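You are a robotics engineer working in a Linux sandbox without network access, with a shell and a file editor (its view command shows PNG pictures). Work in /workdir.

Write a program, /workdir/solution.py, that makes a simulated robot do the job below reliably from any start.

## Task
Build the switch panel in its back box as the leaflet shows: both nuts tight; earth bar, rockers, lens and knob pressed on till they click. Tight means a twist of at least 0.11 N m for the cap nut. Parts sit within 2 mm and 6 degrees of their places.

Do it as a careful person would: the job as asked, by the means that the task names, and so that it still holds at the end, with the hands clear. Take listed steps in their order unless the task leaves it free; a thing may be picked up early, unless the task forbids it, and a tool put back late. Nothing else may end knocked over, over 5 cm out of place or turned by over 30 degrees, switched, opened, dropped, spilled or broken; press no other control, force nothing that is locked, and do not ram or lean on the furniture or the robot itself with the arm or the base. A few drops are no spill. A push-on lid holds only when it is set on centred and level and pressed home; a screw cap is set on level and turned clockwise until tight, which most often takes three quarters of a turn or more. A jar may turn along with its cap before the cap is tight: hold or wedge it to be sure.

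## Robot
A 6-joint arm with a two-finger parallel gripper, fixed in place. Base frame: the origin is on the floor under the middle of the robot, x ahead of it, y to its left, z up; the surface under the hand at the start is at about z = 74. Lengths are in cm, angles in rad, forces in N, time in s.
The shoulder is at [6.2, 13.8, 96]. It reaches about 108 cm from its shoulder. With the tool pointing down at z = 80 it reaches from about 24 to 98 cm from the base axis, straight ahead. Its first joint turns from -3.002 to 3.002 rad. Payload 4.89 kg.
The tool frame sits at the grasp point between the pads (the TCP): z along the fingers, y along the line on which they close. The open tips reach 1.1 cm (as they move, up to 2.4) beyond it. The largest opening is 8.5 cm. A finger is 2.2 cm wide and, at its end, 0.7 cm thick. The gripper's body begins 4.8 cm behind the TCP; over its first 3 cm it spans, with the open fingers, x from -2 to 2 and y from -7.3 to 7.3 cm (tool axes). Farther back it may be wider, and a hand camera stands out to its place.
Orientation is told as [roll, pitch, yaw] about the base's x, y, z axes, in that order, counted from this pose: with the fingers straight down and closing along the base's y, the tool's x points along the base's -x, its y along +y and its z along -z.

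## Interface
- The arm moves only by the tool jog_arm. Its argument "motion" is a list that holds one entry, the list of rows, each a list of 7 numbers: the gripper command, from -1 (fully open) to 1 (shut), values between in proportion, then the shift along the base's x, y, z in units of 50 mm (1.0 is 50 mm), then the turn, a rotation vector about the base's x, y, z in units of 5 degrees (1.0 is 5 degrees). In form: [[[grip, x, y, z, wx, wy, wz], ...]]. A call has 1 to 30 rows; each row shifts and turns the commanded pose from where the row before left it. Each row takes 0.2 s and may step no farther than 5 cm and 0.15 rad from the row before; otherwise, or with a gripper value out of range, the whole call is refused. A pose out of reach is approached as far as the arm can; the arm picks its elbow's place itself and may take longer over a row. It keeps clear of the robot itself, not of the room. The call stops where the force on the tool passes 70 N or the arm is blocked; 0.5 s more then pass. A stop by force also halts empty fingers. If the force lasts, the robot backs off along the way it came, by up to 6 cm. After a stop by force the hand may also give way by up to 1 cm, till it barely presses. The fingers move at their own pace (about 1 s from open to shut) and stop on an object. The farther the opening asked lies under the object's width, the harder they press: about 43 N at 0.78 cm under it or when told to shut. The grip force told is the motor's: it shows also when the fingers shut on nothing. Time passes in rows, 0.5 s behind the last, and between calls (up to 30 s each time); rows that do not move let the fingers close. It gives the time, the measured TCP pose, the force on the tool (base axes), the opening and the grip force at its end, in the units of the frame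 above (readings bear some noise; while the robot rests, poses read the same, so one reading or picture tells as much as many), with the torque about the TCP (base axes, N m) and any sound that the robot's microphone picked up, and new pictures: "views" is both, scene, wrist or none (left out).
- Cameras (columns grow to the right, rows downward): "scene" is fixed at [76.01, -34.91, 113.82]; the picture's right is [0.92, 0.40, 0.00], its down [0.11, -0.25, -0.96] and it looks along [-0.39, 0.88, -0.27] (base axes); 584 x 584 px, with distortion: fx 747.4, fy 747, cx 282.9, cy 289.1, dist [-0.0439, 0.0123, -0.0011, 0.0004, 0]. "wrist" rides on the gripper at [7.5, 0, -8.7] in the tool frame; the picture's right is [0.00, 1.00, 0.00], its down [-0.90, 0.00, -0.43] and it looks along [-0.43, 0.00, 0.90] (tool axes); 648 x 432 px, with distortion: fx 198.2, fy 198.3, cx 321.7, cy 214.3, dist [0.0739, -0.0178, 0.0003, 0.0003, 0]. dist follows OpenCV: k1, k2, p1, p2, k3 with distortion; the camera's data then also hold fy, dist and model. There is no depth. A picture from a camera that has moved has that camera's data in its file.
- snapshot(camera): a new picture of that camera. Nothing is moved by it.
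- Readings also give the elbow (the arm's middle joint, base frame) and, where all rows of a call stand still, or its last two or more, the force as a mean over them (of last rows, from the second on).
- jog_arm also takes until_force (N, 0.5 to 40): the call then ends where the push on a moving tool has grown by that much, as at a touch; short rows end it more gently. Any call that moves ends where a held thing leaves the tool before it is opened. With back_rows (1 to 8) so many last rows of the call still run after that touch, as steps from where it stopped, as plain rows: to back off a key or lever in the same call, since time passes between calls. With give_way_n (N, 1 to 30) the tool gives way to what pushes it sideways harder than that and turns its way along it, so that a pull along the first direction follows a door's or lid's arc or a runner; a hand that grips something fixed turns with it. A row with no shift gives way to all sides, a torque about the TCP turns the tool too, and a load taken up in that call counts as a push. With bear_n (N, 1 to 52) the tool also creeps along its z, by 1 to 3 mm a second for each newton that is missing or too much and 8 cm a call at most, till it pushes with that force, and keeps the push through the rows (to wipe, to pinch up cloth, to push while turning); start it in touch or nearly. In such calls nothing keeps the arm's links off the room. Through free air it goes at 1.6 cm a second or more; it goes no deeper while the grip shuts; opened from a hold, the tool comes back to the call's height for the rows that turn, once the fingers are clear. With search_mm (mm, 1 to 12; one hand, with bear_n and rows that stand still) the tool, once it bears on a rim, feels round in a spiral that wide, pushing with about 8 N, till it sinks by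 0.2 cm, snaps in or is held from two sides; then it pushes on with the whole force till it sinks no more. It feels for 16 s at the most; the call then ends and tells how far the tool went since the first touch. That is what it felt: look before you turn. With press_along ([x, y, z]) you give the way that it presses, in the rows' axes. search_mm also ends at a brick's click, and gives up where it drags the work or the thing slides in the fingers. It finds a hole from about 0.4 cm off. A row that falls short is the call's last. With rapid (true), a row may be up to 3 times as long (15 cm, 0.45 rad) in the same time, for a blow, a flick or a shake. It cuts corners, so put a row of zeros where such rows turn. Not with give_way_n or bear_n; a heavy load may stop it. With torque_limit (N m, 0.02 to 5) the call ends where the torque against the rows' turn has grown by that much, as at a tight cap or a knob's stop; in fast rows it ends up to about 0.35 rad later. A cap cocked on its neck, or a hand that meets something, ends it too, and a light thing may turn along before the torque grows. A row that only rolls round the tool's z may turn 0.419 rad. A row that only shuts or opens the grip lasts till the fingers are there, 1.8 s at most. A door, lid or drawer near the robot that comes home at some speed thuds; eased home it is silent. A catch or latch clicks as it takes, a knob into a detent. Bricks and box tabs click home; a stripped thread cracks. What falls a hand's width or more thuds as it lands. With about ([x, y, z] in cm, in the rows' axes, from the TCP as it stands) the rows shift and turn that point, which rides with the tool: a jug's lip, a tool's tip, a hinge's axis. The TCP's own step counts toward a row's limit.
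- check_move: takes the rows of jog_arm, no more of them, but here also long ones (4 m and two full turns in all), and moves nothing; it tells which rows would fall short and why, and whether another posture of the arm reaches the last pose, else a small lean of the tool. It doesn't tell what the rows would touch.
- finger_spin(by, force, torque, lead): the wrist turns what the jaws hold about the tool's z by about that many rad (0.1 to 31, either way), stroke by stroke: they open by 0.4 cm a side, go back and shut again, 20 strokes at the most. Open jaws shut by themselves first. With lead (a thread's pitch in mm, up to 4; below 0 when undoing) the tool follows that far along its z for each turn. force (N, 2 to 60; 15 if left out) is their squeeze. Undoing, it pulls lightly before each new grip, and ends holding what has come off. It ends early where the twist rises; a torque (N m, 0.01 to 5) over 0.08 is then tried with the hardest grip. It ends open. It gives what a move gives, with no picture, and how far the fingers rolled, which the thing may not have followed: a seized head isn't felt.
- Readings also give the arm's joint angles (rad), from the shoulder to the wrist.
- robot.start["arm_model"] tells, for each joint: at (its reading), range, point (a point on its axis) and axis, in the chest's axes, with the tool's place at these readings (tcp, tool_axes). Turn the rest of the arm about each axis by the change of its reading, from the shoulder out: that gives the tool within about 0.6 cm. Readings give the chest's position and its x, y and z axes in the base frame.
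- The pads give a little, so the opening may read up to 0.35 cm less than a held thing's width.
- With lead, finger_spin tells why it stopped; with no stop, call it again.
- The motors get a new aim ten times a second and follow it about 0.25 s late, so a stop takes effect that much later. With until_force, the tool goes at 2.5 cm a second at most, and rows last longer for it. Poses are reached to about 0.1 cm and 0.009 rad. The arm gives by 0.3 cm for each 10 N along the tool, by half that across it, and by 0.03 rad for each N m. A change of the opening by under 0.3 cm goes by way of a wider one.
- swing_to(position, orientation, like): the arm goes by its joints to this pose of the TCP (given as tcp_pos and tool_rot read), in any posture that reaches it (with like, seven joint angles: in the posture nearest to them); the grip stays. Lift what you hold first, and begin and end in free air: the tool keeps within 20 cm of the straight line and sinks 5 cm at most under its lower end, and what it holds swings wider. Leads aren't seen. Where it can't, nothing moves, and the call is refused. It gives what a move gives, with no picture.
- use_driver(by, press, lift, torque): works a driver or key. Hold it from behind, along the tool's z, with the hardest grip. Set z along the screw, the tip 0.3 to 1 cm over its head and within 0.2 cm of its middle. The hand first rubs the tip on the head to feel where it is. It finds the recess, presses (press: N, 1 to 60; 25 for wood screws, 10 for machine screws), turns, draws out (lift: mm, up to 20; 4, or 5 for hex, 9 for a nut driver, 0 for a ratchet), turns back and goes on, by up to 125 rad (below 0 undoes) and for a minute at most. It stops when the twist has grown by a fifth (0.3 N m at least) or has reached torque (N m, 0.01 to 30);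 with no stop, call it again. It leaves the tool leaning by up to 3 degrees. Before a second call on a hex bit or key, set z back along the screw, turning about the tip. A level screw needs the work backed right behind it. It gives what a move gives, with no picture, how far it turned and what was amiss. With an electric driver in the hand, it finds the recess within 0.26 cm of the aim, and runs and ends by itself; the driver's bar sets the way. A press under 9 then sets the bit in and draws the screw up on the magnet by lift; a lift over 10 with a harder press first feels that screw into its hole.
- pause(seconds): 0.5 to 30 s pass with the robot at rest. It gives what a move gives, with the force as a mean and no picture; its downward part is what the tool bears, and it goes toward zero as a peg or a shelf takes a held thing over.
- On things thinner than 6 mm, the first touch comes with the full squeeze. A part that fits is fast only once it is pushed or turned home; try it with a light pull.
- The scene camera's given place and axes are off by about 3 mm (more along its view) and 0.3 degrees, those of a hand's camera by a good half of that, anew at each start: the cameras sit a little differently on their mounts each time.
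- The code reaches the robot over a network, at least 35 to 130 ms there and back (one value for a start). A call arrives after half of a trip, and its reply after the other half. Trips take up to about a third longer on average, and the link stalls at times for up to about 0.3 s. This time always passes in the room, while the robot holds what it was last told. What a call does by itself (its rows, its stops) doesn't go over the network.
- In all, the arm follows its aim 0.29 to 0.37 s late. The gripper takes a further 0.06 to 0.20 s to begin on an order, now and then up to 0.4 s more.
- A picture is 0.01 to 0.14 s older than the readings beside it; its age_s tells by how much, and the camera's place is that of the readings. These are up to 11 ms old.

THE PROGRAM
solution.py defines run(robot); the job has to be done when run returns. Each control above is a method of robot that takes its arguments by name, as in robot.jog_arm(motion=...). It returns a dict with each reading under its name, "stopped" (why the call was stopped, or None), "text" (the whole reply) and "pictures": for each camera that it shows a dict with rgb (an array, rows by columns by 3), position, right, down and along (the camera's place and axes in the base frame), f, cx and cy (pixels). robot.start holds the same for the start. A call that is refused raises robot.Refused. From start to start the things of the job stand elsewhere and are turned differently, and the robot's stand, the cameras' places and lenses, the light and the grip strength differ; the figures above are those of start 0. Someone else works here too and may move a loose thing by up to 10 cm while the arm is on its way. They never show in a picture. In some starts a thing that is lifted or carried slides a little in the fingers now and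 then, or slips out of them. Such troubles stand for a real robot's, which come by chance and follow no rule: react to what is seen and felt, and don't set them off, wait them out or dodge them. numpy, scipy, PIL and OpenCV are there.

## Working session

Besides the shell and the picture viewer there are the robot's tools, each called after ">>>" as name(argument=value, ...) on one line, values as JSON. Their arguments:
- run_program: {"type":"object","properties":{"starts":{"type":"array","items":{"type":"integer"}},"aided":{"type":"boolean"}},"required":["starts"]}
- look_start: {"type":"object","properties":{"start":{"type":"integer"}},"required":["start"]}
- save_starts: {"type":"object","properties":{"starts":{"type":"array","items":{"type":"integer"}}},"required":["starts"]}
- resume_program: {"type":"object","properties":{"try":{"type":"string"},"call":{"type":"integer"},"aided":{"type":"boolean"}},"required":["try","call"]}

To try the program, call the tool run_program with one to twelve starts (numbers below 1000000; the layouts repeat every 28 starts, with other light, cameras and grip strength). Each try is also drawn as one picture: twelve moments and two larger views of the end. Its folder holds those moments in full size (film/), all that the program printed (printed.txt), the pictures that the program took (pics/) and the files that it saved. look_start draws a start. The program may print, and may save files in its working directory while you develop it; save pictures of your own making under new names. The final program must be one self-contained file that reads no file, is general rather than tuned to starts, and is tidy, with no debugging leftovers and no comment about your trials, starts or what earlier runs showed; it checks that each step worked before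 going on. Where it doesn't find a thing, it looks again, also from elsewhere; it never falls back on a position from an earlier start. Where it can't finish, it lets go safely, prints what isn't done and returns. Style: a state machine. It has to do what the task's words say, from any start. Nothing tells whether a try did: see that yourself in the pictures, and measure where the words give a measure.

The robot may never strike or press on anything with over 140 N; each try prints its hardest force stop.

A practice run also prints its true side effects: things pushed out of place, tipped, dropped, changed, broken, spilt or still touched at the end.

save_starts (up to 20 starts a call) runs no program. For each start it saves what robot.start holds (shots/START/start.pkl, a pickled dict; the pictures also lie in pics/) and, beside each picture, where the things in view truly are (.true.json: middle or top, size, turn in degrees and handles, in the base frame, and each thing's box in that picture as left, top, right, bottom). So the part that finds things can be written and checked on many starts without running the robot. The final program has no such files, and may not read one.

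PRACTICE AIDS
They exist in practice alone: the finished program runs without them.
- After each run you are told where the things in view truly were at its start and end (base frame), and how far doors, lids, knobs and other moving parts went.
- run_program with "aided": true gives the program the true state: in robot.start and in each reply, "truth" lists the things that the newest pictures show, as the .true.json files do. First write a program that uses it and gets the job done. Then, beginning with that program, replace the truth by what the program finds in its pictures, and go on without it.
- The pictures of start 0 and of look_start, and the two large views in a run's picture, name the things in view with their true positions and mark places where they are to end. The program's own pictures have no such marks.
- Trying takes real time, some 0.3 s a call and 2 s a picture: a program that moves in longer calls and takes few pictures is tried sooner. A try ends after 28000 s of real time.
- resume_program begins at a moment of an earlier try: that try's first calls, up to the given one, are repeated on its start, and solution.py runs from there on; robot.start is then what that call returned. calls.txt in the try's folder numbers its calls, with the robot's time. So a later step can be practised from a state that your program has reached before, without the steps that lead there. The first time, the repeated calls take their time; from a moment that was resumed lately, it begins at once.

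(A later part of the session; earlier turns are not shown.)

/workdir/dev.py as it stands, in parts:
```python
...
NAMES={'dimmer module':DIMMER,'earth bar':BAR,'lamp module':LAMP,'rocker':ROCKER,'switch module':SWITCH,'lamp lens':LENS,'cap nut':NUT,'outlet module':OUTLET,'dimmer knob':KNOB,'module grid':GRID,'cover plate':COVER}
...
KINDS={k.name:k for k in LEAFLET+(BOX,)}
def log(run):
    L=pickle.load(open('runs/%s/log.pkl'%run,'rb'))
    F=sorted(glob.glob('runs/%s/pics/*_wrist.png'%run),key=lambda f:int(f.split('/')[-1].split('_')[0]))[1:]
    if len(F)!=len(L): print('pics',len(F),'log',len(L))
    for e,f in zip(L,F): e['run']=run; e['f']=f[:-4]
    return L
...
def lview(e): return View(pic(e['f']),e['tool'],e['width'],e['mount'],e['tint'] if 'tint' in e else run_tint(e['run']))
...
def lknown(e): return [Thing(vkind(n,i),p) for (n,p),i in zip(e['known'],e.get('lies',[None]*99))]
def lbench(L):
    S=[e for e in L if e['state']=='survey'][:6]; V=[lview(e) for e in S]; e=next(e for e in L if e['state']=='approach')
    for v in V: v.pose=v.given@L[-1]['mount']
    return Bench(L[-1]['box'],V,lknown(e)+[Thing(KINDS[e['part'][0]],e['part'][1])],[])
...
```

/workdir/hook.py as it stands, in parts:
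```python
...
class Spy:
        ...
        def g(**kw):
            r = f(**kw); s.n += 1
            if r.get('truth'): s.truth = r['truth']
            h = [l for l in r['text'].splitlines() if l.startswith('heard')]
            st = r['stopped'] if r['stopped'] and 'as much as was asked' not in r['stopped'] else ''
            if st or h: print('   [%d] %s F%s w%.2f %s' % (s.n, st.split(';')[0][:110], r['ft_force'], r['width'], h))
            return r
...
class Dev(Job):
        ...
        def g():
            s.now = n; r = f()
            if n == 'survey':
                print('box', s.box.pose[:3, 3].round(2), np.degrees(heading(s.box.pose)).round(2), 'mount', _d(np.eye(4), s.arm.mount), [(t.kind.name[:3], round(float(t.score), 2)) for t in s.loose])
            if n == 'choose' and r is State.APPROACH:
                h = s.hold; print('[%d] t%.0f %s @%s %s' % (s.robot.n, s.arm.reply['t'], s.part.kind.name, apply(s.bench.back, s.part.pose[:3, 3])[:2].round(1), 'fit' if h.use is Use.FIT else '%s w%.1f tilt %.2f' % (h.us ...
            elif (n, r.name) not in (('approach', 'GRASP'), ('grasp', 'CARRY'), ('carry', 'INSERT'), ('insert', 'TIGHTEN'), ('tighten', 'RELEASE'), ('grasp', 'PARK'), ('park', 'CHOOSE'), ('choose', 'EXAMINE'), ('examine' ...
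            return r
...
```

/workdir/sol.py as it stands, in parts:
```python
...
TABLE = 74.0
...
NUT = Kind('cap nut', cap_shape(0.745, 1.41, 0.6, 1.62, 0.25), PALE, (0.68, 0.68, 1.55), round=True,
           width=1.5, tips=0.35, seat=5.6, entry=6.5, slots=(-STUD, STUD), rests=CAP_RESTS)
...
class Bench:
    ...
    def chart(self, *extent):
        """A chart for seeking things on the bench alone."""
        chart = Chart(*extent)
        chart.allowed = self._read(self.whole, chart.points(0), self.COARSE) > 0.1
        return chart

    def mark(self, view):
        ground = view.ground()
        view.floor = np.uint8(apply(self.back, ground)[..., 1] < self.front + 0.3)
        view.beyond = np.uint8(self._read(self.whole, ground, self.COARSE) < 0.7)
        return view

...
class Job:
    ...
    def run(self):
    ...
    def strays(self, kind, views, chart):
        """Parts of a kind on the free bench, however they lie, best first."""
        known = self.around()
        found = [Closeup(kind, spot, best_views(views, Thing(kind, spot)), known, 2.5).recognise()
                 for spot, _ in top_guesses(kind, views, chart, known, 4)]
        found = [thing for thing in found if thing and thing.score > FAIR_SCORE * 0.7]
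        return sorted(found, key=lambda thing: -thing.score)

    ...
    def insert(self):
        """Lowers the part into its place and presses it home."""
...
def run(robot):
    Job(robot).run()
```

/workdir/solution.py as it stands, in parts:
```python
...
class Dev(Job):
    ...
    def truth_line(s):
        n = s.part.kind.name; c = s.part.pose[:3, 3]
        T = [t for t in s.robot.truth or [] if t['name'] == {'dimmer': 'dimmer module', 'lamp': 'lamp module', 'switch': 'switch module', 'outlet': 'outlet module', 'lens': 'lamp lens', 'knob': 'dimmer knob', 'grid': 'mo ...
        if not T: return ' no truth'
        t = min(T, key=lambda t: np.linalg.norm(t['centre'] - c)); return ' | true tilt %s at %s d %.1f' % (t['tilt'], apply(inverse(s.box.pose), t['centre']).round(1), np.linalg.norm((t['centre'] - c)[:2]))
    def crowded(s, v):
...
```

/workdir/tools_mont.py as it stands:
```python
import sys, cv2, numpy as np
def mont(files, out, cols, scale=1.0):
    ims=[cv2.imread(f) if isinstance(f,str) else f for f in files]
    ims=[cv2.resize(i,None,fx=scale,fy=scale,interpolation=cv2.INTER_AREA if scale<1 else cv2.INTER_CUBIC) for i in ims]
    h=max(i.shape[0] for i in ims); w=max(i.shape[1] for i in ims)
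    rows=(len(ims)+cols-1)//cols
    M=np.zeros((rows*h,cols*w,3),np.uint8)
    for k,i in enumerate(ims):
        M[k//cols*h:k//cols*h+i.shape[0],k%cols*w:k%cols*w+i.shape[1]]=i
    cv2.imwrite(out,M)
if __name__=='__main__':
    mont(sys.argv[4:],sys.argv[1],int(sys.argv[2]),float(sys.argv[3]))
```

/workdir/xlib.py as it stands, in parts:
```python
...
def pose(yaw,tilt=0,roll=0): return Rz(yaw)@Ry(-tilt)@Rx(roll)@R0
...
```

>>> run_program(starts=[215,216,217,218], aided=true)

```text
start 215: the program ran to its end; ended at 1155 s after 552 calls; force stops 0; side effects: none; picture: runs/032_start215/film.png
truly, at the start (base frame, cm): module grid middle [42.5, 53.7, 74.4], turned -51.0 degrees; lamp module middle [40.0, 97.0, 76.1], turned -125.0 degrees; switch module middle [25.4, 60.8, 75.7], turned -65.0 degrees; switch module middle [16.2, 80.4, 75.7], turned 139.0 degrees; switch module middle [39.6, 86.6, 75.7], turned -158.0 degrees; dimmer module middle [24.8, 74.6, 76.2], turned 175.0 degrees; outlet module middle [19.5, 89.6, 75.7], turned -163.0 degrees; cover plate middle [53.0, 71.2, 74.4], turned -49.0 degrees; earth bar middle [61.4, 52.5, 74.7], turned -97.0 degrees; cap nut middle [38.5, 45.2, 74.8], turned 169.0 degrees; cap nut middle [47.7, 36.5, 74.8], turned -59.0 degrees; rocker middle [78.5, 52.2, 74.7], turned -142.0 degrees; rocker middle [53.3, 43.7, 74.7], turned 40.0 degrees; rocker middle [66.7, 60.1, 74.7], turned -140.0 degrees; lamp lens middle [55.6, 38.6, 74.6], turned 4.0 degrees; dimmer knob middle [28.8, 56.5, 74.7], turned 72.0 degrees
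truly, at the end (base frame, cm): module grid middle [42.5, 53.7, 74.4], turned -51.0 degrees; lamp module middle [40.0, 97.0, 76.1], turned -125.0 degrees; switch module middle [25.4, 60.8, 75.7], turned -65.0 degrees; switch module middle [16.2, 80.4, 75.7], turned 139.0 degrees; switch module middle [39.6, 86.6, 75.7], turned -158.0 degrees; dimmer module middle [24.8, 74.6, 76.2], turned 175.0 degrees; outlet module middle [19.5, 89.6, 75.7], turned -163.0 degrees; cover plate middle [75.1, 53.1, 74.4], turned -139.0 degrees; earth bar middle [61.4, 52.5, 74.7], turned -97.0 degrees; cap nut middle [45.3, 72.7, 74.7], turned 135.0 degrees; cap nut middle [47.7, 36.5, 74.8], turned -59.0 degrees; rocker middle [36.9, 65.8, 75.1], turned -122.0 degrees; rocker middle [53.3, 43.7, 74.7], turned 40.0 degrees; rocker middle [66.6, 60.1, 74.7], turned -140.0 degrees; lamp lens middle [60.8, 43.2, 74.6], turned 15.0 degrees; dimmer knob middle [55.5, 68.3, 75.0], turned -45.0 degrees
r, earth bar, grid, switch, switch, switch, outlet, dimmer, lamp, cover.
                                                                                                                                                                                                                                                                                                                                                                                                                                                                                                                                                                                                                                                                                                                                                                                                                                                                                                                                                                                                                                                                                                                                                                                                                                                                                                                                                                                 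                                                                                                                                                                                                                                                                                                                                                                                                                                                                                                                                                                                                                                                                                                                                                                                                                                                                                                                                                                                                                                                                                                               
calls 552 real 906 cpu 72

start 216: the program ran to its end; ended at 1517 s after 718 calls; force stops 0; side effects: none; picture: runs/032_start216/film.png
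truly, at the start (base frame, cm): module grid middle [35.2, 52.1, 74.4], turned -45.0 degrees; lamp module middle [59.1, 49.6, 76.1], turned 61.0 degrees; switch module middle [34.5, 91.2, 75.7], turned -35.0 degrees; switch module middle [28.3, 66.2, 75.7], turned -135.0 degrees; switch module middle [15.2, 78.4, 75.7], turned -29.0 degrees; dimmer module middle [16.5, 70.5, 76.2], turned -75.0 degrees; outlet module middle [28.6, 78.3, 75.7], turned 167.0 degrees; cover plate middle [44.2, 74.7, 74.4], turned -46.0 degrees; earth bar middle [62.2, 55.9, 74.7], turned -69.0 degrees; cap nut middle [31.9, 46.8, 74.8], turned -72.0 degrees; cap nut middle [28.7, 50.2, 74.8], turned -4.0 degrees; rocker middle [55.9, 27.3, 74.7], turned -131.0 degrees; rocker middle [52.4, 43.7, 74.7], turned 151.0 degrees; rocker middle [48.4, 34.9, 74.7], turned -15.0 degrees; lamp lens middle [43.7, 39.7, 74.6], turned -103.0 degrees; dimmer knob middle [62.6, 45.3, 74.7], turned 165.0 degrees
truly, at the end (base frame, cm): module grid middle [35.2, 52.1, 74.4], turned -45.0 degrees; lamp module middle [59.1, 49.6, 76.1], turned 61.0 degrees; switch module middle [34.5, 91.2, 75.7], turned -35.0 degrees; switch module middle [28.3, 66.2, 75.7], turned -135.0 degrees; switch module middle [15.2, 78.4, 75.7], turned -29.0 degrees; dimmer module middle [16.5, 70.5, 76.2], turned -75.0 degrees; outlet module middle [28.6, 78.3, 75.7], turned 167.0 degrees; cover plate middle [44.2, 74.7, 74.4], turned -46.0 degrees; earth bar middle [63.8, 42.9, 74.7], turned 92.0 degrees; cap nut middle [48.5, 64.8, 74.8], turned -36.0 degrees; cap nut middle [28.7, 50.2, 74.8], turned -4.0 degrees; rocker middle [55.9, 27.3, 74.7], turned -131.0 degrees; rocker middle [52.5, 43.8, 74.7], turned 151.0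 degrees; rocker middle [53.1, 58.9, 75.1], turned 44.0 degrees; lamp lens middle [46.3, 39.5, 74.6], turned -9.0 degrees; dimmer knob middle [70.4, 53.0, 74.7], turned -71.0 degrees
ker, rocker, grid, switch, switch, switch, outlet, dimmer, lamp, cover.
                                                                                                                                                                                                                                                                                                                                                                                                                                                                                                                                                                                                                                                                                                                                                                                                                                                                                                                                                                                                                                                                                                                                                                                                                                                                                                                                                                                                                                                                                                                                                                                                                                                                                                                                                                                                                                                                                                                                                                                                                                                                                                                                                                                                                                 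                                                                                                                                                                                                                                                               
calls 718 real 1155 cpu 61

start 217: the program ran to its end; ended at 1563 s after 741 calls; force stops 0; side effects: none; picture: runs/032_start217/film.png
truly, at the start (base frame, cm): module grid middle [37.9, 55.6, 74.4], turned 139.0 degrees; lamp module middle [42.0, 87.4, 76.1], turned 20.0 degrees; switch module middle [31.7, 86.5, 75.7], turned -32.0 degrees; switch module middle [22.5, 72.3, 75.7], turned -112.0 degrees; switch module middle [28.1, 75.8, 75.7], turned -65.0 degrees; dimmer module middle [35.9, 69.2, 76.2], turned 132.0 degrees; outlet module middle [28.1, 66.7, 75.7], turned 165.0 degrees; cover plate middle [56.6, 76.3, 74.4], turned -48.0 degrees; earth bar middle [78.1, 57.8, 74.7], turned -131.0 degrees; cap nut middle [56.4, 50.8, 74.8], turned 31.0 degrees; cap nut middle [62.8, 51.0, 74.8], turned 127.0 degrees; rocker middle [64.6, 40.0, 74.7], turned 137.0 degrees; rocker middle [60.5, 45.5, 74.7], turned 19.0 degrees; rocker middle [51.4, 45.4, 74.7], turned -80.0 degrees; lamp lens middle [67.2, 44.5, 74.6], turned -175.0 degrees; dimmer knob middle [66.1, 58.0, 74.7], turned -151.0 degrees
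truly, at the end (base frame, cm): module grid middle [37.9, 55.6, 74.4], turned 139.0 degrees; lamp module middle [42.0, 87.4, 76.1], turned 20.0 degrees; switch module middle [31.7, 86.5, 75.7], turned -32.0 degrees; switch module middle [22.5, 72.3, 75.7], turned -112.0 degrees; switch module middle [28.1, 75.8, 75.7], turned -65.0 degrees; dimmer module middle [35.9, 69.2, 76.2], turned 132.0 degrees; outlet module middle [28.1, 66.7, 75.7], turned 165.0 degrees; cover plate middle [56.6, 76.3, 74.4], turned -48.0 degrees; earth bar middle [69.3, 61.2, 74.7], turned -152.0 degrees; cap nut middle [59.8, 67.3, 74.8], turned -127.0 degrees; cap nut middle [62.8, 51.0, 74.8], turned 127.0 degrees; rocker middle [44.9, 65.9, 74.9], turned -135.0 degrees; rocker middle [60.6, 43.4, 74.7], turned 19.0 degrees; rocker middle [51.4, 45.4, 74.7], turned -80.0 degrees; lamp lens middle [68.4, 47.5, 74.6], turned 102.0 degrees; dimmer knob middle [67.9, 33.0, 74.7], turned 72.0 degrees
 knob, lens, grid, switch, switch, switch, outlet, dimmer, lamp, cover.
                                                                                                                                                                                                                                                                                                                                                                                                                                                                                                                                                                                                                                                                                                                                                                                                                                                                                                                                                                                                                                                                                                                                                                                                                                                                                                                                                                                     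                                                                                                                                                                                                                                                                                                                                                                                                                                                                                                                                                                                                                                                                                                                                                                                                                                                                                                                                                                                                                                                                                                           
calls 741 real 1199 cpu 62

start 218: the program ran to its end; ended at 1680 s after 784 calls; force stops 0; side effects: none; picture: runs/032_start218/film.png
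truly, at the start (base frame, cm): module grid middle [44.4, -43.6, 74.4], turned -137.0 degrees; lamp module middle [61.8, -30.7, 76.1], turned 150.0 degrees; switch module middle [57.9, -42.4, 75.7], turned 102.0 degrees; switch module middle [78.3, -48.3, 75.7], turned -79.0 degrees; switch module middle [68.8, -44.7, 75.7], turned -172.0 degrees; dimmer module middle [56.8, -27.3, 76.2], turned -92.0 degrees; outlet module middle [38.3, -39.6, 75.7], turned 168.0 degrees; cover plate middle [57.1, -60.1, 74.4], turned -134.0 degrees; earth bar middle [25.0, -77.3, 74.7], turned -54.0 degrees; cap nut middle [51.1, -30.8, 74.8], turned -150.0 degrees; cap nut middle [36.9, -87.7, 74.8], turned -119.0 degrees; rocker middle [36.4, -75.1, 74.7], turned -20.0 degrees; rocker middle [39.0, -82.5, 74.7], turned -28.0 degrees; rocker middle [15.5, -76.0, 74.7], turned -103.0 degrees; lamp lens middle [25.4, -65.0, 74.6], turned -77.0 degrees; dimmer knob middle [29.5, -74.1, 74.7], turned 39.0 degrees
truly, at the end (base frame, cm): module grid middle [44.4, -43.6, 74.4], turned -137.0 degrees; lamp module middle [61.8, -30.7, 76.1], turned 150.0 degrees; switch module middle [57.9, -42.4, 75.7], turned 102.0 degrees; switch module middle [78.3, -48.3, 75.7], turned -79.0 degrees; switch module middle [68.8, -44.7, 75.7], turned -172.0 degrees; dimmer module middle [56.8, -27.3, 76.2], turned -92.0 degrees; outlet module middle [38.3, -39.6, 75.7], turned 168.0 degrees; cover plate middle [27.0, -74.2, 74.4], turned -89.0 degrees; earth bar middle [35.8, -73.9, 74.7], turned -89.0 degrees; cap nut middle [55.5, -58.2, 74.8], turned 148.0 degrees; cap nut middle [36.9, -87.7, 74.8], turned -119.0 degrees; rocker middle [27.6, -57.9, 74.7], turned -173.0 degrees; rocker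 middle [39.0, -82.5, 74.7], turned -28.0 degrees; rocker middle [15.5, -76.0, 74.7], turned -103.0 degrees; lamp lens middle [64.5, -53.4, 74.6], turned 10.0 degrees; dimmer knob middle [33.8, -55.9, 74.7], turned 44.0 degrees
ocker, knob, grid, switch, switch, switch, outlet, dimmer, lamp, cover.
                                                                                                                                                                                                                                                                                                                                                                                                                                                                                                                                                                                                                                                                                                                                                                                                                                                                                                                                                                                                                                                                                                                                                                                                                                                                                                                                                                                                                                                                                                                                                                                                                                                                                                                                                                                                                                                                                                                                                                                                                                                                                                                                                                                    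                                                                                                                                                                                                                                                                                                            
calls 784 real 1272 cpu 65
```

```bash
cd /workdir && cp safe_026.py solution.py; for s in 215 216 217 218; do echo "=== $s"; grep -v '^ *$' runs/032_start$s/printed.txt | grep -v "^   over\|^   touch\|^   held\|grasp -> CARRY\|slipped\|spun\|twist\|LOST\|search -> CHOOSE\|carry -> \|^box\|Not fitted\|crowded" | sed 's/examined/ex/; s/ | true tilt/ |/; s/  */ /g' | cut -c1-100 | head -95; done
```

```text
=== 215
 [3] locate -> SURVEY
 [33] survey -> CHOOSE
[33] t58 rocker @[31.6 14. ] fit 5.0
DROP rocker side -1
 lump 0.00 [1.8 0.8 3.6] at [-7.4 -6. 0. ] yaw 191 | 90 at [-7.5 -5.9 1.1] d 1.5
 ex 90 0.58 moved 0.0 | 90 at [-7.5 -5.9 1.1] d 0.1
[72] t160 rocker @[17.7 11.3] fit 5.0
RECOVERED rocker
[88] t190 knob @[ -6.6 -18.2] fit 3.6
DROP knob side 1
 lump 0.00 [1. 1. 3.8] at [5.6 5.2 0. ] yaw 135 | 86 at [5.5 5. 1. ] d 1.0
 ex 90 0.29 moved 0.1 | 86 at [5.5 5. 1. ] d 0.0
There is no room to take the knob.
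 [128] choose -> SURVEY
 [146] survey -> CHOOSE
 ex 0 0.26 moved 0.0 | 86 at [5.5 5. 1. ] d 0.0
 hold yaw 0 xy 0.0 -2.4 tips 0.15 slack 0.0
[156] t345 cover @[0.1 9.4] MOVE w0.9 tilt 0.00 2.5
 hold yaw 45 xy 0.4 0.4 tips 0.20 slack 0.0
[170] t383 knob @[5.5 5. ] MOVE w2.0 tilt 0.00 3.6
[186] t417 knob @[4.1 9.4] fit 3.6
RECOVERED knob
[202] t444 lens @[ 25.1 -11.8] fit 3.4
DROP lens side 1
 lump 0.00 [0.7 0.6 1.8] at [-5.6 8. 0. ] yaw 135 | 180 at [-5.6 8.1 0.6] d 3.7
 ex 180 0.53 moved 0.0 | 180 at [-5.6 8.1 0.6] d 0.0
[244] t534 lens @[-5.6 8.1] RIGHT w1.8 tilt -0.86 2.6
 ex 90 0.51 moved 0.2 | 90 at [26. -5.1 0.9] d 0.2
[272] t601 lens @[26. -5.1] RIGHT w1.8 tilt -0.86 3.4
 ex 0 0.57 moved 0.2 | 0 at [25.3 -5. 0.6] d 0.2
[301] t670 lens @[25.4 -5. ] fit 3.4
RECOVERED lens
[316] t698 cap nut @[ 8.2 -19.3] fit 3.1
DROP cap nut side 1
 lump 0.57 [0.7 0.7 1.6] at [-9.4 2. 4. ] yaw 45 | 87 at [-6.4 4.9 0.7] d 0.8
 hold yaw 60 xy 0.0 0.0 tips 0.20 slack 0.4
[346] t759 cap nut @[-9.4 2. ] MOVE w1.5 tilt 0.00 3.1
 [355] grasp -> SEARCH
 lump 0.57 [0.7 0.7 1.6] at [-9.5 -1.8 4. ] yaw 45 | 87 at [-6.4 4.9 0.7] d 4.2
 hold yaw 30 xy 0.0 0.0 tips 0.20 slack 0.4
[366] t797 cap nut @[-9.5 -1.8] MOVE w1.5 tilt 0.00 3.1
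 [377] grasp -> SEARCH
 lump 0.55 [0.7 0.7 1.6] at [-9.4 1.6 4. ] yaw 45 | 87 at [-6.4 4.9 0.7] d 7.4
 hold yaw 30 xy 0.6 0.3 tips 0.20 slack 0.4
[390] t843 cap nut @[-9.4 1.6] MOVE w1.5 tilt 0.00 3.1
 [399] grasp -> SEARCH
 lump 0.57 [0.7 0.7 1.6] at [-9.5 -1.8 4. ] yaw 45 | 87 at [-6.4 4.9 0.7] d 4.5
 hold yaw 60 xy -0.2 -0.3 tips 0.20 slack 0.4
[410] t881 cap nut @[-9.5 -1.8] MOVE w1.5 tilt 0.00 3.1
 [419] grasp -> SEARCH
 lump 0.54 [0.7 0.7 1.6] at [-9.4 1.6 4. ] yaw 45 | 87 at [-6.4 4.9 0.7] d 7.5
 hold yaw 0 xy 0.7 0.0 tips 0.20 slack 0.4
[432] t924 cap nut @[-9.4 1.6] MOVE w1.5 tilt 0.00 3.1
 [441] grasp -> SEARCH
 lump 0.60 [0.7 0.7 1.6] at [-9.6 -1.8 4. ] yaw 45 | 87 at [-6.4 4.9 0.7] d 4.5
 hold yaw 90 xy -0.0 -0.4 tips 0.20 slack 0.4
[452] t962 cap nut @[-9.6 -1.8] MOVE w1.5 tilt 0.00 3.1
 [464] grasp -> SEARCH
 lump 0.55 [0.7 0.7 1.6] at [-9.4 1.6 4. ] yaw 45 | 87 at [-6.4 4.9 0.7] d 7.5
 hold yaw 195 xy 0.4 0.1 tips 0.20 slack 0.4
[477] t1009 cap nut @[-9.4 1.6] MOVE w1.5 tilt 0.00 3.1
 [488] grasp -> SEARCH
 lump 0.56 [0.7 0.7 1.6] at [-9.4 -1.7 4. ] yaw 45 | 87 at [-6.4 4.9 0.7] d 4.5
 hold yaw 0 xy -0.7 -0.0 tips 0.20 slack 0.4
[499] t1052 cap nut @[-9.4 -1.7] MOVE w1.5 tilt 0.00 3.1
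 [508] grasp -> SEARCH
 lump 0.56 [0.7 0.7 1.6] at [-9.5 1.6 4. ] yaw 45 | 87 at [-6.4 4.9 0.7] d 7.3
 hold yaw 255 xy 0.2 0.7 tips 0.20 slack 0.4
[521] t1095 cap nut @[-9.5 1.6] MOVE w1.5 tilt 0.00 3.1
 [530] grasp -> SEARCH
 lump 0.56 [0.7 0.7 1.6] at [-9.5 1.7 4. ] yaw 45 | 87 at [-6.4 4.9 0.7] d 4.6
 hold yaw 90 xy 0.0 0.7 tips 0.20 slack 0.4
[542] t1134 cap nut @[-9.5 1.7] MOVE w1.5 tilt 0.00 3.1
 [551] grasp -> SEARCH
 [552] give_up -> DONE
calls 552 real 906 cpu 72
=== 216
 [3] locate -> SURVEY
 [33] survey -> CHOOSE
[33] t58 rocker @[ 22.6 -14.6] fit 5.0
DROP rocker side 1
 lump 0.00 [1.7 0.8 4. ] at [9. 5.7 0. ] yaw 180 | 90 at [8.9 5.7 1.1] d 1.2
 ex 90 0.49 moved 0.0 | 90 at [8.9 5.7 1.1] d 0.0
[72] t159 rocker @[19.2 -5.5] fit 5.0
RECOVERED rocker
[86] t185 knob @[25.2 2.8] fit 3.6
DROP knob side 1
 lump 0.00 [1.1 0.9 3.8] at [0.1 6. 0. ] yaw 198 | 90 at [0.3 5.8 1. ] d 1.4
 ex 90 0.49 moved 0.0 | 90 at [0.3 5.8 1. ] d 0.1
 hold yaw 0 xy 0.0 0.0 tips 0.20 slack 0.9
[124] t263 knob @[0.2 5.8] MOVE w2.0 tilt 0.00 3.6
 ex 90 0.54 moved 0.2 | 86 at [24.6 12.9 1. ] d 0.3
[152] t323 knob @[24.6 12.9] RIGHT w2.0 tilt 0.71 3.6
 ex 0 0.67 moved 0.2 | 0 at [25.3 13.7 0.7] d 0.1
[179] t388 knob @[25.3 13.7] fit 3.6
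RECOVERED knob
[193] t415 lens @[ 15.8 -14.5] fit 3.4
DROP lens side -1
 lump 0.00 [0.6 0.6 1.8] at [ 7.4 -7.7 0. ] yaw 135 | 180 at [ 7.5 -8. 0.6] d 3.8
 ex 180 0.51 moved 0.0 | 180 at [ 7.5 -8. 0.6] d 0.1
 hold yaw 45 xy 0.0 0.0 tips 0.20 slack 0.9
[235] t504 lens @[ 7.5 -8. ] MOVE w1.8 tilt -0.52 3.4
 ex 180 0.60 moved 0.1 | 180 at [ 17.3 -12.3 0.6] d 0.1
[264] t569 lens @[ 17.3 -12.3] RIGHT w1.8 tilt -0.86 3.4
 ex 90 0.55 moved 0.4 | 90 at [ 17.2 -12.8 0.9] d 0.4
[292] t635 lens @[ 17.2 -12.8] RIGHT w1.8 tilt -0.86 3.4
 ex 0 0.60 moved 0.0 | 0 at [ 17.8 -12.9 0.6] d 0.1
[322] t703 lens @[ 17.8 -12.9] fit 3.4
RECOVERED lens
[335] t729 earth bar @[17.4 10.1] fit 2.9
DROP earth bar side -1
 lump 0.00 [3.7 0.8 3.4] at [ -6.7 -14.3 0.6] yaw 183 | 90 at [ -6.6 -14.3 1.5] d 10.0
 hold yaw 0 xy 0.0 0.0 tips 0.44 slack 1.6
[363] t784 earth bar @[ -6.7 -14.3] MOVE w1.6 tilt 0.00 3.2
 ex 90 0.61 moved 0.1 | 90 at [-32.2 2.7 0.6] d 0.1
 hold yaw 270 xy 0.0 0.0 tips 0.20 slack 0.9
[395] t861 earth bar @[-32.2 2.7] MOVE w1.4 tilt 0.00 3.0
 ex 90 0.61 moved 0.2 | 90 at [-30.7 4.3 0.6] d 0.2
[423] t920 earth bar @[-30.8 4.3] RIGHT w7.2 tilt 0.71 8.5
 ex 0 0.64 moved 0.1 | 0 at [26.5 3.3 0.7] d 0.1
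[453] t990 earth bar @[26.4 3.3] fit 2.9
RECOVERED earth bar
[469] t1026 cap nut @[ 2.5 -17.8] fit 2.3
 [472] approach -> CHOOSE
 ex 0 0.83 moved 0.0 | 0 at [ 9.4 -17.5 0.8] d 0.1
[483] t1056 cap nut @[ 9.4 -17.4] fit 3.1
DROP cap nut side 1
 lump 0.00 [1.3 0.7 3.6] at [9.5 1. 6.2] yaw 225 | 180 at [1.5 6.6 0.8] d 2.2
 hold yaw 180 xy 0.0 0.0 tips 0.61 slack 1.6
[511] t1114 cap nut @[9.5 1. ] MOVE w1.4 tilt 0.00 3.0
 [520] grasp -> SEARCH
 lump 0.60 [0.7 0.7 1.6] at [ 9.2 -1.8 4. ] yaw 45 | 180 at [1.5 6.6 0.8] d 9.8
 hold yaw 45 xy 0.0 0.0 tips 0.20 slack 0.4
[531] t1154 cap nut @[ 9.2 -1.8] MOVE w1.5 tilt 0.00 3.1
 [541] grasp -> SEARCH
 lump 0.57 [0.7 0.7 1.6] at [ 9.4 -1.6 4. ] yaw 45 | 180 at [1.5 6.6 0.8] d 11.4
 hold yaw 75 xy -0.1 -0.4 tips 0.20 slack 0.4
[554] t1198 cap nut @[ 9.4 -1.6] MOVE w1.5 tilt 0.00 3.1
 [563] grasp -> SEARCH
 lump 0.58 [0.7 0.7 1.6] at [ 9.3 -1.9 4. ] yaw 45 | 180 at [1.5 6.6 0.8] d 11.4
 hold yaw 195 xy -0.0 -0.0 tips 0.20 slack 0.4
[574] t1236 cap nut @[ 9.3 -1.9] MOVE w1.5 tilt 0.00 3.1
 [584] grasp -> SEARCH
 lump 0.58 [0.7 0.7 1.6] at [ 9.5 -1.6 4. ] yaw 45 | 180 at [1.5 6.6 0.8] d 11.5
 hold yaw 255 xy -0.1 -0.4 tips 0.20 slack 0.4
[597] t1280 cap nut @[ 9.5 -1.6] MOVE w1.5 tilt 0.00 3.1
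 [606] grasp -> SEARCH
 lump 0.59 [0.7 0.7 1.6] at [ 9.3 -1.9 4. ] yaw 45 | 180 at [1.5 6.6 0.8] d 11.4
 hold yaw 165 xy -0.7 0.2 tips 0.20 slack 0.4
[618] t1319 cap nut @[ 9.3 -1.9] MOVE w1.5 tilt 0.00 3.1
 [630] grasp -> SEARCH
 lump 0.56 [0.7 0.7 1.6] at [ 9.4 -1.6 4. ] yaw 45 | 180 at [1.5 6.6 0.8] d 11.5
 hold yaw 45 xy -0.3 -0.3 tips 0.20 slack 0.4
[643] t1366 cap nut @[ 9.4 -1.6] MOVE w1.5 tilt 0.52 3.1
 [652] grasp -> SEARCH
 lump 0.58 [0.7 0.7 1.6] at [ 9.2 -1.9 4. ] yaw 45 | 180 at [1.5 6.6 0.8] d 11.4
 hold yaw 15 xy -0.7 -0.2 tips 0.20 slack 0.4
[663] t1406 cap nut @[ 9.2 -1.9] MOVE w1.5 tilt 0.26 3.1
 [672] grasp -> SEARCH
 lump 0.57 [0.7 0.7 1.6] at [ 9.5 -1.6 4. ] yaw 45 | 180 at [1.5 6.6 0.8] d 11.5
 hold yaw 75 xy -0.1 -0.4 tips 0.20 slack 0.4
[685] t1450 cap nut @[ 9.5 -1.6] MOVE w1.5 tilt 0.52 3.1
 [696] grasp -> SEARCH
 lump 0.58 [0.7 0.7 1.6] at [ 9.3 -1.9 4. ] yaw 45 | 180 at [1.5 6.6 0.8] d 11.4
 hold yaw 30 xy -0.3 -0.2 tips 0.20 slack 0.4
[707] t1494 cap nut @[ 9.3 -1.9] MOVE w1.5 tilt -0.52 3.1
 [717] grasp -> SEARCH
 [718] give_up -> DONE
calls 718 real 1155 cpu 61
=== 217
 [3] locate -> SURVEY
 [33] survey -> CHOOSE
[33] t57 lens @[29. -4.5] fit 3.4
DROP lens side 1
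 lump 0.00 [0.5 0.4 0.8] at [-8. 6.5 0. ] yaw 135 | 180 at [-8.1 6.6 0.6] d 2.3
 ex 180 0.54 moved 0.0 | 180 at [-8.1 6.6 0.6] d 0.1
 hold yaw 45 xy -0.4 -0.4 tips 0.20 slack 0.9
[75] t164 lens @[-8.1 6.5] MOVE w1.8 tilt 0.00 3.4
 ex 180 0.61 moved 0.0 | 180 at [-16.4 -2. 0.6] d 0.1
[104] t229 lens @[-16.4 -2. ] RIGHT w1.8 tilt 0.71 3.4
 ex 90 0.55 moved 0.4 | 90 at [26.9 -1.4 0.9] d 0.3
[131] t294 lens @[26.9 -1.5] RIGHT w1.8 tilt -0.86 3.4
 ex 0 0.58 moved 0.1 | 0 at [27.7 -1.6 0.6] d 0.1
[157] t350 lens @[27.7 -1.6] fit 3.4
RECOVERED lens
[171] t378 knob @[18.7 4.3] fit 3.6
DROP knob side 1
 lump 0.00 [0.9 0.9 4.2] at [-8.4 6.9 0. ] yaw 45 | 180 at [-8.5 6.8 0.7] d 2.4
 ex 180 0.65 moved 0.0 | 180 at [-8.5 6.8 0.7] d 0.0
 hold yaw 45 xy -0.4 -0.4 tips 0.20 slack 0.9
[212] t466 knob @[-8.5 6.8] MOVE w2.0 tilt 0.00 3.6
 ex 180 0.66 moved 0.2 | 180 at [-1.3 -8.7 0.7] d 0.1
[240] t528 knob @[-1.2 -8.7] RIGHT w2.0 tilt 0.71 3.6
 ex 90 0.47 moved 0.2 | 86 at [ 35.6 -13.5 1. ] d 0.2
[271] t602 knob @[ 35.6 -13.5] RIGHT w2.0 tilt 0.71 3.6
 ex 0 0.62 moved 0.1 | 0 at [ 37.6 -12.1 0.7] d 0.0
[299] t671 knob @[ 37.6 -12.1] fit 3.6
RECOVERED knob
 hold yaw 0 xy -2.2 0.0 tips 0.20 slack 0.0
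[314] t700 earth bar @[27.3 12.6] MOVE w1.3 tilt 0.00 2.9
[329] t730 earth bar @[26.1 8.4] fit 2.9
DROP earth bar side -1
 lump 0.00 [3.7 0.9 3.4] at [-4.3 -6.3 0. ] yaw 165 | 90 at [-4.3 -6.4 0.6] d 2.2
 ex 90 0.59 moved 0.0 | 90 at [-4.3 -6.4 0.6] d 0.1
 hold yaw 270 xy 0.0 2.2 tips 0.20 slack 0.9
[371] t818 earth bar @[-4.2 -6.4] MOVE w1.4 tilt 0.52 2.2
 ex 90 0.68 moved 0.1 | 90 at [16.9 9.2 0.6] d 0.0
[400] t886 earth bar @[17. 9.3] RIGHT w7.2 tilt 0.71 8.5
 ex 0 0.62 moved 0.2 | 0 at [18.9 8.5 0.7] d 0.2
[429] t958 earth bar @[19. 8.6] fit 2.9
RECOVERED earth bar
[443] t986 rocker @[30.4 -9.5] fit 5.0
DROP rocker side -1
 lump 0.00 [1.7 1. 4. ] at [-1.8 -5.4 0. ] yaw 180 | 34 at [-1.9 -5.2 0.9] d 1.0
 ex 0 0.38 moved 0.1 | 34 at [-1.9 -5.2 0.9] d 0.1
[485] t1074 rocker @[23.7 -8.5] fit 5.0
RECOVERED rocker
[499] t1103 cap nut @[17. -7.7] fit 3.1
DROP cap nut side 1
 lump 0.49 [0.7 0.7 1.6] at [9.5 2. 4. ] yaw 45 | 180 at [7.7 6.3 0.8] d 2.0
 hold yaw 45 xy 0.0 0.0 tips 0.20 slack 0.4
[529] t1162 cap nut @[9.5 2. ] MOVE w1.5 tilt 0.00 3.1
 [538] grasp -> SEARCH
 lump 0.52 [0.7 0.7 1.6] at [ 9.1 -1.8 4. ] yaw 45 | 180 at [7.7 6.3 0.8] d 4.7
 hold yaw 15 xy 0.0 0.0 tips 0.20 slack 0.4
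[549] t1198 cap nut @[ 9.1 -1.8] MOVE w1.5 tilt 0.00 3.1
 [558] grasp -> SEARCH
 lump 0.55 [0.7 0.7 1.6] at [9.4 1.5 4. ] yaw 45 | 180 at [7.7 6.3 0.8] d 8.2
 hold yaw 75 xy 0.1 0.4 tips 0.20 slack 0.4
[571] t1241 cap nut @[9.4 1.5] MOVE w1.5 tilt 0.00 3.1
 [580] grasp -> SEARCH
 lump 0.53 [0.7 0.7 1.6] at [ 9.1 -1.8 4. ] yaw 45 | 180 at [7.7 6.3 0.8] d 5.2
 hold yaw 45 xy -0.3 -0.3 tips 0.20 slack 0.4
[591] t1278 cap nut @[ 9.1 -1.8] MOVE w1.5 tilt 0.00 3.1
 [601] grasp -> SEARCH
 lump 0.55 [0.7 0.7 1.6] at [9.4 1.5 4. ] yaw 45 | 180 at [7.7 6.3 0.8] d 8.3
 hold yaw 255 xy 0.1 0.4 tips 0.20 slack 0.4
[614] t1323 cap nut @[9.4 1.5] MOVE w1.5 tilt 0.00 3.1
 [625] grasp -> SEARCH
 lump 0.53 [0.7 0.7 1.6] at [ 9.2 -1.8 4. ] yaw 45 | 180 at [7.7 6.3 0.8] d 5.2
 hold yaw 195 xy -0.0 -0.0 tips 0.20 slack 0.4
[637] t1364 cap nut @[ 9.2 -1.8] MOVE w1.5 tilt 0.00 3.1
 [650] grasp -> SEARCH
 lump 0.55 [0.7 0.7 1.6] at [9.4 1.4 4. ] yaw 45 | 180 at [7.7 6.3 0.8] d 8.3
 hold yaw 15 xy 0.7 0.2 tips 0.20 slack 0.4
[663] t1413 cap nut @[9.4 1.4] MOVE w1.5 tilt -0.26 3.1
 [673] grasp -> SEARCH
 lump 0.53 [0.7 0.7 1.6] at [ 9.1 -1.8 4. ] yaw 45 | 180 at [7.7 6.3 0.8] d 5.2
 hold yaw 75 xy -0.2 -0.7 tips 0.20 slack 0.4
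[684] t1453 cap nut @[ 9.1 -1.8] MOVE w1.5 tilt 0.00 3.1
 [694] grasp -> SEARCH
 lump 0.55 [0.7 0.7 1.6] at [9.4 1.4 4. ] yaw 45 | 180 at [7.7 6.3 0.8] d 8.3
 hold yaw 195 xy 0.7 0.2 tips 0.20 slack 0.4
[707] t1497 cap nut @[9.4 1.4] MOVE w1.5 tilt 0.26 3.1
 [719] grasp -> SEARCH
 lump 0.53 [0.7 0.7 1.6] at [ 9.1 -1.8 4. ] yaw 45 | 180 at [7.7 6.3 0.8] d 5.2
 hold yaw 345 xy -0.4 0.1 tips 0.20 slack 0.4
[730] t1543 cap nut @[ 9.1 -1.8] MOVE w1.5 tilt 0.00 3.1
 [740] grasp -> SEARCH
 [741] give_up -> DONE
calls 741 real 1199 cpu 62
=== 218
 [3] locate -> SURVEY
 [33] survey -> CHOOSE
[33] t59 knob @[24.6 -0.3] fit 3.6
DROP knob side -1
 lump 0.00 [0.9 0.9 3.4] at [ 7. -9.1 0. ] yaw 225 | 180 at [ 6.9 -9.2 0.7] d 4.9
 ex 180 0.69 moved 0.0 | 180 at [ 6.9 -9.2 0.7] d 0.1
[74] t166 knob @[ 7. -9.2] RIGHT w2.0 tilt -0.86 3.6
 ex 90 0.57 moved 0.4 | 86 at [ 7.7 -10. 1. ] d 0.3
[100] t221 knob @[ 7.8 -10. ] RIGHT w2.0 tilt 0.71 2.8
 ex 0 0.67 moved 0.1 | 0 at [ 8.6 -10.1 0.7] d 0.1
[126] t276 knob @[ 8.6 -10.1] fit 3.6
RECOVERED knob
[139] t300 rocker @[20.4 5.4] fit 5.0
 [143] approach -> CHOOSE
 ex 0 0.73 moved 0.1 | 0 at [26.7 3. 0.7] d 0.1
[156] t338 rocker @[26.7 3. ] fit 5.0
DROP rocker side -1
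 lump 0.00 [1.8 0.7 3.8] at [ 3.3 -5.8 0. ] yaw 188 | 90 at [ 3.2 -5.8 1.1] d 1.3
 ex 90 0.51 moved 0.0 | 90 at [ 3.2 -5.8 1.1] d 0.1
[198] t432 rocker @[ 3.2 -5.6] RIGHT w3.4 tilt 0.71 5.0
 ex 0 0.72 moved 0.0 | 0 at [ 14.4 -13.1 0.7] d 0.0
[228] t504 rocker @[ 14.4 -13.1] fit 5.0
RECOVERED rocker
[244] t533 earth bar @[30. -1.1] fit 2.9
DROP earth bar side 1
 lump 0.00 [3.7 0.8 3.4] at [1.8 5. 0. ] yaw 180 | 90 at [1.9 4.9 0.6] d 0.7
 ex 90 0.48 moved 0.0 | 90 at [1.9 4.9 0.6] d 0.1
 hold yaw 180 xy -0.4 0.0 tips 0.55 slack 0.9
[286] t625 earth bar @[1.9 5. ] MOVE w7.2 tilt -0.52 8.5
 ex 90 0.50 moved 0.2 | 90 at [20.3 3.4 0.6] d 0.1
[318] t703 earth bar @[20.4 3.5] RIGHT w7.2 tilt -0.86 8.5
 ex 0 0.63 moved 0.1 | 0 at [19.9 4. 0.7] d 0.0
[346] t765 earth bar @[19.9 4. ] fit 2.9
RECOVERED earth bar
[360] t792 lens @[21. -9.6] fit 3.4
DROP lens side 1
 lump 0.00 [0.6 0.4 1.6] at [-5. 5. 0.] yaw 225 | 144 at [-5.1 5.5 0.9] d 1.4
 ex 0 0.20 moved 0.1 | 144 at [-5.1 5.5 0.9] d 0.2
 hold yaw 0 xy 0.0 2.4 tips 0.15 slack 0.0
[402] t880 cover @[-4.9 9.4] MOVE w0.9 tilt 0.00 2.5
 hold yaw 315 xy 0.4 -0.4 tips 0.20 slack 0.0
[417] t914 lens @[-5. 5.4] MOVE w1.8 tilt 0.00 3.4
 [426] grasp -> CHOOSE
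 ex 180 0.43 moved 0.2 | 180 at [-5.1 5.4 0.6] d 0.2
 hold yaw 315 xy 0.4 -0.4 tips 0.20 slack 0.9
[439] t958 lens @[-5.1 5.4] MOVE w1.8 tilt 0.00 3.4
 ex 180 0.49 moved 0.1 | 180 at [-5.2 8.3 0.6] d 0.1
[467] t1017 lens @[-5.1 8.4] RIGHT w1.8 tilt -0.86 3.4
 ex 90 0.40 moved 0.1 | 90 at [-15.8 9.6 0.9] d 0.1
[495] t1080 lens @[-15.8 9.6] RIGHT w1.8 tilt 0.71 3.4
 ex 0 0.53 moved 0.2 | 0 at [-15. 9.8 0.6] d 0.2
[523] t1150 lens @[-14.9 9.8] fit 3.4
RECOVERED lens
[537] t1180 cap nut @[-21.4 -15.6] fit 3.1
DROP cap nut side 1
 lump 0.58 [0.7 0.7 1.6] at [-9.3 2. 4. ] yaw 135 | 180 at [-5.1 6.8 0.8] d 2.4
 hold yaw 300 xy 0.0 -0.0 tips 0.20 slack 0.4
[566] t1239 cap nut @[-9.3 2. ] MOVE w1.5 tilt 0.00 3.1
 [578] grasp -> SEARCH
 lump 0.60 [0.7 0.7 1.6] at [-9.4 -1.6 4. ] yaw 135 | 180 at [-5.1 6.8 0.8] d 6.4
 hold yaw 330 xy -0.3 0.2 tips 0.20 slack 0.4
[591] t1287 cap nut @[-9.4 -1.6] MOVE w1.5 tilt 0.00 3.1
 [601] grasp -> SEARCH
 lump 0.58 [0.7 0.7 1.6] at [-9.5 1.5 4. ] yaw 135 | 180 at [-5.1 6.8 0.8] d 9.5
 hold yaw 330 xy 0.6 -0.4 tips 0.20 slack 0.4
[614] t1333 cap nut @[-9.5 1.5] MOVE w1.5 tilt 0.00 3.1
 [623] grasp -> SEARCH
 lump 0.62 [0.7 0.7 1.6] at [-9.5 -1.7 4. ] yaw 135 | 180 at [-5.1 6.8 0.8] d 6.9
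 hold yaw 300 xy -0.2 0.3 tips 0.20 slack 0.4
[636] t1377 cap nut @[-9.5 -1.7] MOVE w1.5 tilt 0.00 3.1
 [646] grasp -> SEARCH
 lump 0.58 [0.7 0.7 1.6] at [-9.5 -1.6 4. ] yaw 135 | 180 at [-5.1 6.8 0.8] d 9.6
 hold yaw 135 xy -0.0 0.0 tips 0.20 slack 0.4
[659] t1424 cap nut @[-9.5 -1.6] MOVE w1.5 tilt 0.00 3.1
 [668] grasp -> SEARCH
 lump 0.61 [0.7 0.7 1.6] at [-9.5 -1.8 4. ] yaw 135 | 180 at [-5.1 6.8 0.8] d 9.5
 hold yaw 0 xy -0.4 -0.0 tips 0.20 slack 0.4
[682] t1470 cap nut @[-9.5 -1.8] MOVE w1.5 tilt 0.00 3.1
 [692] grasp -> SEARCH
 lump 0.59 [0.7 0.7 1.6] at [-9.5 1.5 4. ] yaw 135 | 180 at [-5.1 6.8 0.8] d 9.6
 hold yaw 270 xy -0.0 -0.7 tips 0.20 slack 0.4
[705] t1516 cap nut @[-9.5 1.5] MOVE w1.5 tilt 0.00 3.1
 [714] grasp -> SEARCH
 lump 0.62 [0.7 0.7 1.6] at [-9.5 -1.7 4. ] yaw 135 | 180 at [-5.1 6.8 0.8] d 6.9
 hold yaw 270 xy 0.0 0.7 tips 0.20 slack 0.4
[727] t1560 cap nut @[-9.5 -1.7] MOVE w1.5 tilt 0.00 3.1
 [737] grasp -> SEARCH
 lump 0.59 [0.7 0.7 1.6] at [-9.5 -1.6 4. ] yaw 135 | 180 at [-5.1 6.8 0.8] d 9.6
 hold yaw 165 xy -0.4 0.1 tips 0.20 slack 0.4
[750] t1607 cap nut @[-9.5 -1.6] MOVE w1.5 tilt 0.00 3.1
 [759] grasp -> SEARCH
 lump 0.62 [0.7 0.7 1.6] at [-9.4 -1.8 4. ] yaw 135 | 180 at [-5.1 6.8 0.8] d 9.5
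 hold yaw 105 xy -0.1 0.4 tips 0.20 slack 0.4
[773] t1652 cap nut @[-9.4 -1.8] MOVE w1.5 tilt 0.00 3.1
 [783] grasp -> SEARCH
```

```bash
cd /workdir && cat > tmp/st1.py <<'PY'
import sys; sys.path.insert(0,'.')
from dev import *
from multiprocessing import Pool
class J(Job):
    def __init__(s,known): s.k=known
    def around(s): return s.k
def run_(run):
    L=log(run); b=lbench(L); out=[]; i=0; seen=0
    while i<len(L):
        if L[i]['state']!='search': i+=1; continue
        G=L[i:i+4]; i+=4; e=G[0]; kind=KINDS[e['part'][0]]
        if kind is NUT:
            seen+=1
            if run.startswith('032') and seen>2: continue
            if run=='030_start213' and e['n']>480: continue
        V=[b.mark(lview(g)) for g in G]; K=lknown(e)
        S=J(K).strays(kind,V,b.chart(e['part'][1],22,22,.15))
        T=[t for g in G for t in g['truth'] or [] if NAMES.get(t['name']) is kind and not any(np.linalg.norm(k.pose[:2,3]-t['centre'][:2])<1 and k.kind.upright is kind for k in K)]
        tz=T[0]['centre'][2]-TABLE if T else None
        d=[(round(float(s.score),2),round(float(min([np.linalg.norm(s.pose[:2,3]-t['centre'][:2]) for t in T] or [99])),1)) for s in S[:2]]
        out.append('%s %d %s true z %s strays %s'%(run[4:],e['n'],kind.name,tz and round(tz,1),d))
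    return out
if __name__=='__main__':
    R=[r.split('/')[1] for p in sys.argv[1:] for r in sorted(glob.glob('runs/'+p))]
    with Pool(2) as p:
        for o in p.imap(run_,R): print('\n'.join(o),flush=True)
PY
time python3 tmp/st1.py '030_*' '032_*' '029_*' 2>&1 | awk '{$1=substr($1,6); print}' | cut -c1-90
```

```text
206 237 cap nut true z 6.4 strays []
206 297 cap nut true z 6.9 strays []
206 350 cap nut true z 6.4 strays []
206 405 cap nut true z 0.7 strays [(0.3, 0.1)]
208 239 cap nut true z 0.7 strays [(0.39, 0.1)]
208 281 cap nut true z 6.9 strays []
209 245 cap nut true z 6.9 strays []
209 313 cap nut true z 6.9 strays []
212 165 lamp true z 2.1 strays [(0.53, 0.1), (0.53, 0.1)]
212 262 cap nut true z 6.4 strays []
212 318 cap nut true z 6.4 strays []
212 458 cap nut true z 6.6 strays []
212 539 cap nut true z 0.8 strays [(0.67, 0.0)]
213 247 cap nut true z 6.4 strays []
213 271 cap nut true z 6.4 strays [(0.28, 18.5)]
213 293 cap nut true z 6.3 strays []
213 406 cap nut true z 6.4 strays []
214 244 cap nut true z 6.3 strays []
214 257 cap nut true z 6.3 strays [(0.13, 22.4)]
214 342 cap nut true z 6.9 strays []
214 392 cap nut true z 6.3 strays []
214 472 cap nut true z 6.4 strays []
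214 522 cap nut true z 0.7 strays [(0.58, 0.0)]
215 52 rocker true z 1.1 strays [(0.5, 0.1), (0.2, 25.9)]
215 108 knob true z 1.0 strays [(0.34, 0.0)]
215 222 lens true z 0.6 strays [(0.48, 0.0)]
215 337 cap nut true z 0.7 strays [(0.53, 0.1), (0.13, 11.7)]
215 356 cap nut true z 0.7 strays [(0.24, 3.0)]
216 52 rocker true z 1.1 strays [(0.47, 0.0), (0.19, 18.5)]
216 104 knob true z 1.0 strays [(0.46, 0.1)]
216 213 lens true z 0.6 strays [(0.42, 0.1)]
216 354 earth bar true z 1.5 strays [(0.16, 0.2), (0.15, 0.1)]
216 502 cap nut true z 0.8 strays [(0.64, 0.0)]
216 524 cap nut true z 0.8 strays [(0.3, 1.7)]
217 53 lens true z 0.6 strays [(0.45, 0.1)]
217 190 knob true z 0.7 strays [(0.65, 0.0)]
217 349 earth bar true z 0.6 strays [(0.55, 0.1), (0.54, 0.1)]
217 465 rocker true z 0.9 strays [(0.38, 0.1)]
217 520 cap nut true z 0.8 strays [(0.65, 0.1)]
217 542 cap nut true z 0.8 strays []
218 52 knob true z 0.7 strays [(0.63, 0.1)]
218 176 rocker true z 1.1 strays [(0.46, 0.1)]
218 264 earth bar true z 0.6 strays [(0.53, 0.1), (0.53, 0.1)]
218 380 lens true z 0.9 strays [(0.19, 0.2)]
218 557 cap nut true z 0.8 strays [(0.69, 0.0)]
218 582 cap nut true z 0.8 strays []
206 242 cap nut true z 6.4 strays []
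206 302 cap nut true z 6.6 strays []
206 508 cap nut true z 0.7 strays [(0.34, 0.1)]
206 530 cap nut true z 0.7 strays [(0.23, 38.1)]
206 650 cap nut true z 0.7 strays [(0.38, 0.2), (0.15, 6.8)]
206 673 cap nut true z 0.7 strays [(0.19, 7.5), (0.14, 7.4)]
206 696 cap nut true z 0.7 strays [(0.42, 0.1), (0.17, 7.0)]
206 722 cap nut true z 0.7 strays [(0.2, 7.5), (0.15, 7.7)]
206 748 cap nut true z 0.7 strays [(0.35, 0.1), (0.17, 7.0)]
206 774 cap nut true z 0.7 strays [(0.17, 7.3), (0.14, 6.9)]
206 797 cap nut true z 0.7 strays [(0.33, 0.2), (0.17, 6.9)]
206 820 cap nut true z 0.7 strays [(0.16, 7.2), (0.15, 7.3)]
206 842 cap nut true z 0.7 strays [(0.5, 0.1), (0.22, 7.1)]
206 862 cap nut true z 0.7 strays [(0.32, 5.7), (0.26, 3.5)]
207 243 cap nut true z 6.9 strays []
207 295 cap nut true z 6.4 strays [(0.12, 26.1)]
207 402 cap nut true z 6.9 strays []
208 236 cap nut true z 6.4 strays []
208 260 cap nut true z 6.3 strays []
208 279 cap nut true z 6.3 strays []
208 302 cap nut true z 6.3 strays []
208 323 cap nut true z 6.4 strays []
208 350 cap nut true z 6.4 strays []
208 371 cap nut true z 6.3 strays []
208 454 cap nut true z 6.3 strays []
208 477 cap nut true z 6.3 strays []
208 498 cap nut true z 6.3 strays []
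208 523 cap nut true z 6.4 strays []
208 546 cap nut true z 6.3 strays []
208 685 cap nut true z 6.3 strays []
208 707 cap nut true z 6.4 strays []
208 818 cap nut true z 6.3 strays []
209 184 lamp true z 2.1 strays [(0.58, 0.0), (0.56, 0.0)]
209 302 cap nut true z 6.4 strays [(0.12, 22.6)]
209 364 cap nut true z 0.7 strays [(0.54, 0.1), (0.14, 21.2)]
209 484 cap nut true z 0.7 strays [(0.44, 0.0)]
209 506 cap nut true z 0.7 strays [(0.21, 11.0)]
209 530 cap nut true z 0.7 strays []
209 554 cap nut true z 0.7 strays []
209 574 cap nut true z 0.7 strays [(0.56, 28.4), (0.23, 33.1)]
209 600 cap nut true z 0.7 strays []
209 620 cap nut true z 0.7 strays [(0.29, 3.2), (0.16, 8.1)]
209 644 cap nut true z 0.7 strays [(0.15, 17.7), (0.14, 43.0)]
209 666 cap nut true z 0.7 strays [(0.53, 9.1), (0.14, 5.8)]
209 691 cap nut true z 0.7 strays []
210 252 cap nut true z 6.4 strays [(0.13, 21.0)]
210 306 cap nut true z 6.4 strays []
210 390 cap nut true z 0.8 strays [(0.75, 0.1)]
210 413 cap nut true z 0.8 strays []
210 553 cap nut true z 6.9 strays [(0.28, 21.4)]
211 251 cap nut true z 6.9 strays []
211 302 cap nut true z 6.3 strays []
211 327 cap nut true z 6.3 strays [(0.23, 13.7), (0.22, 0.3)]
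211 352 cap nut true z 6.4 strays [(0.53, 0.0)]
211 456 cap nut true z 6.4 strays []
real	1m3.740s
user	1m58.896s
sys	0m1.940s
```

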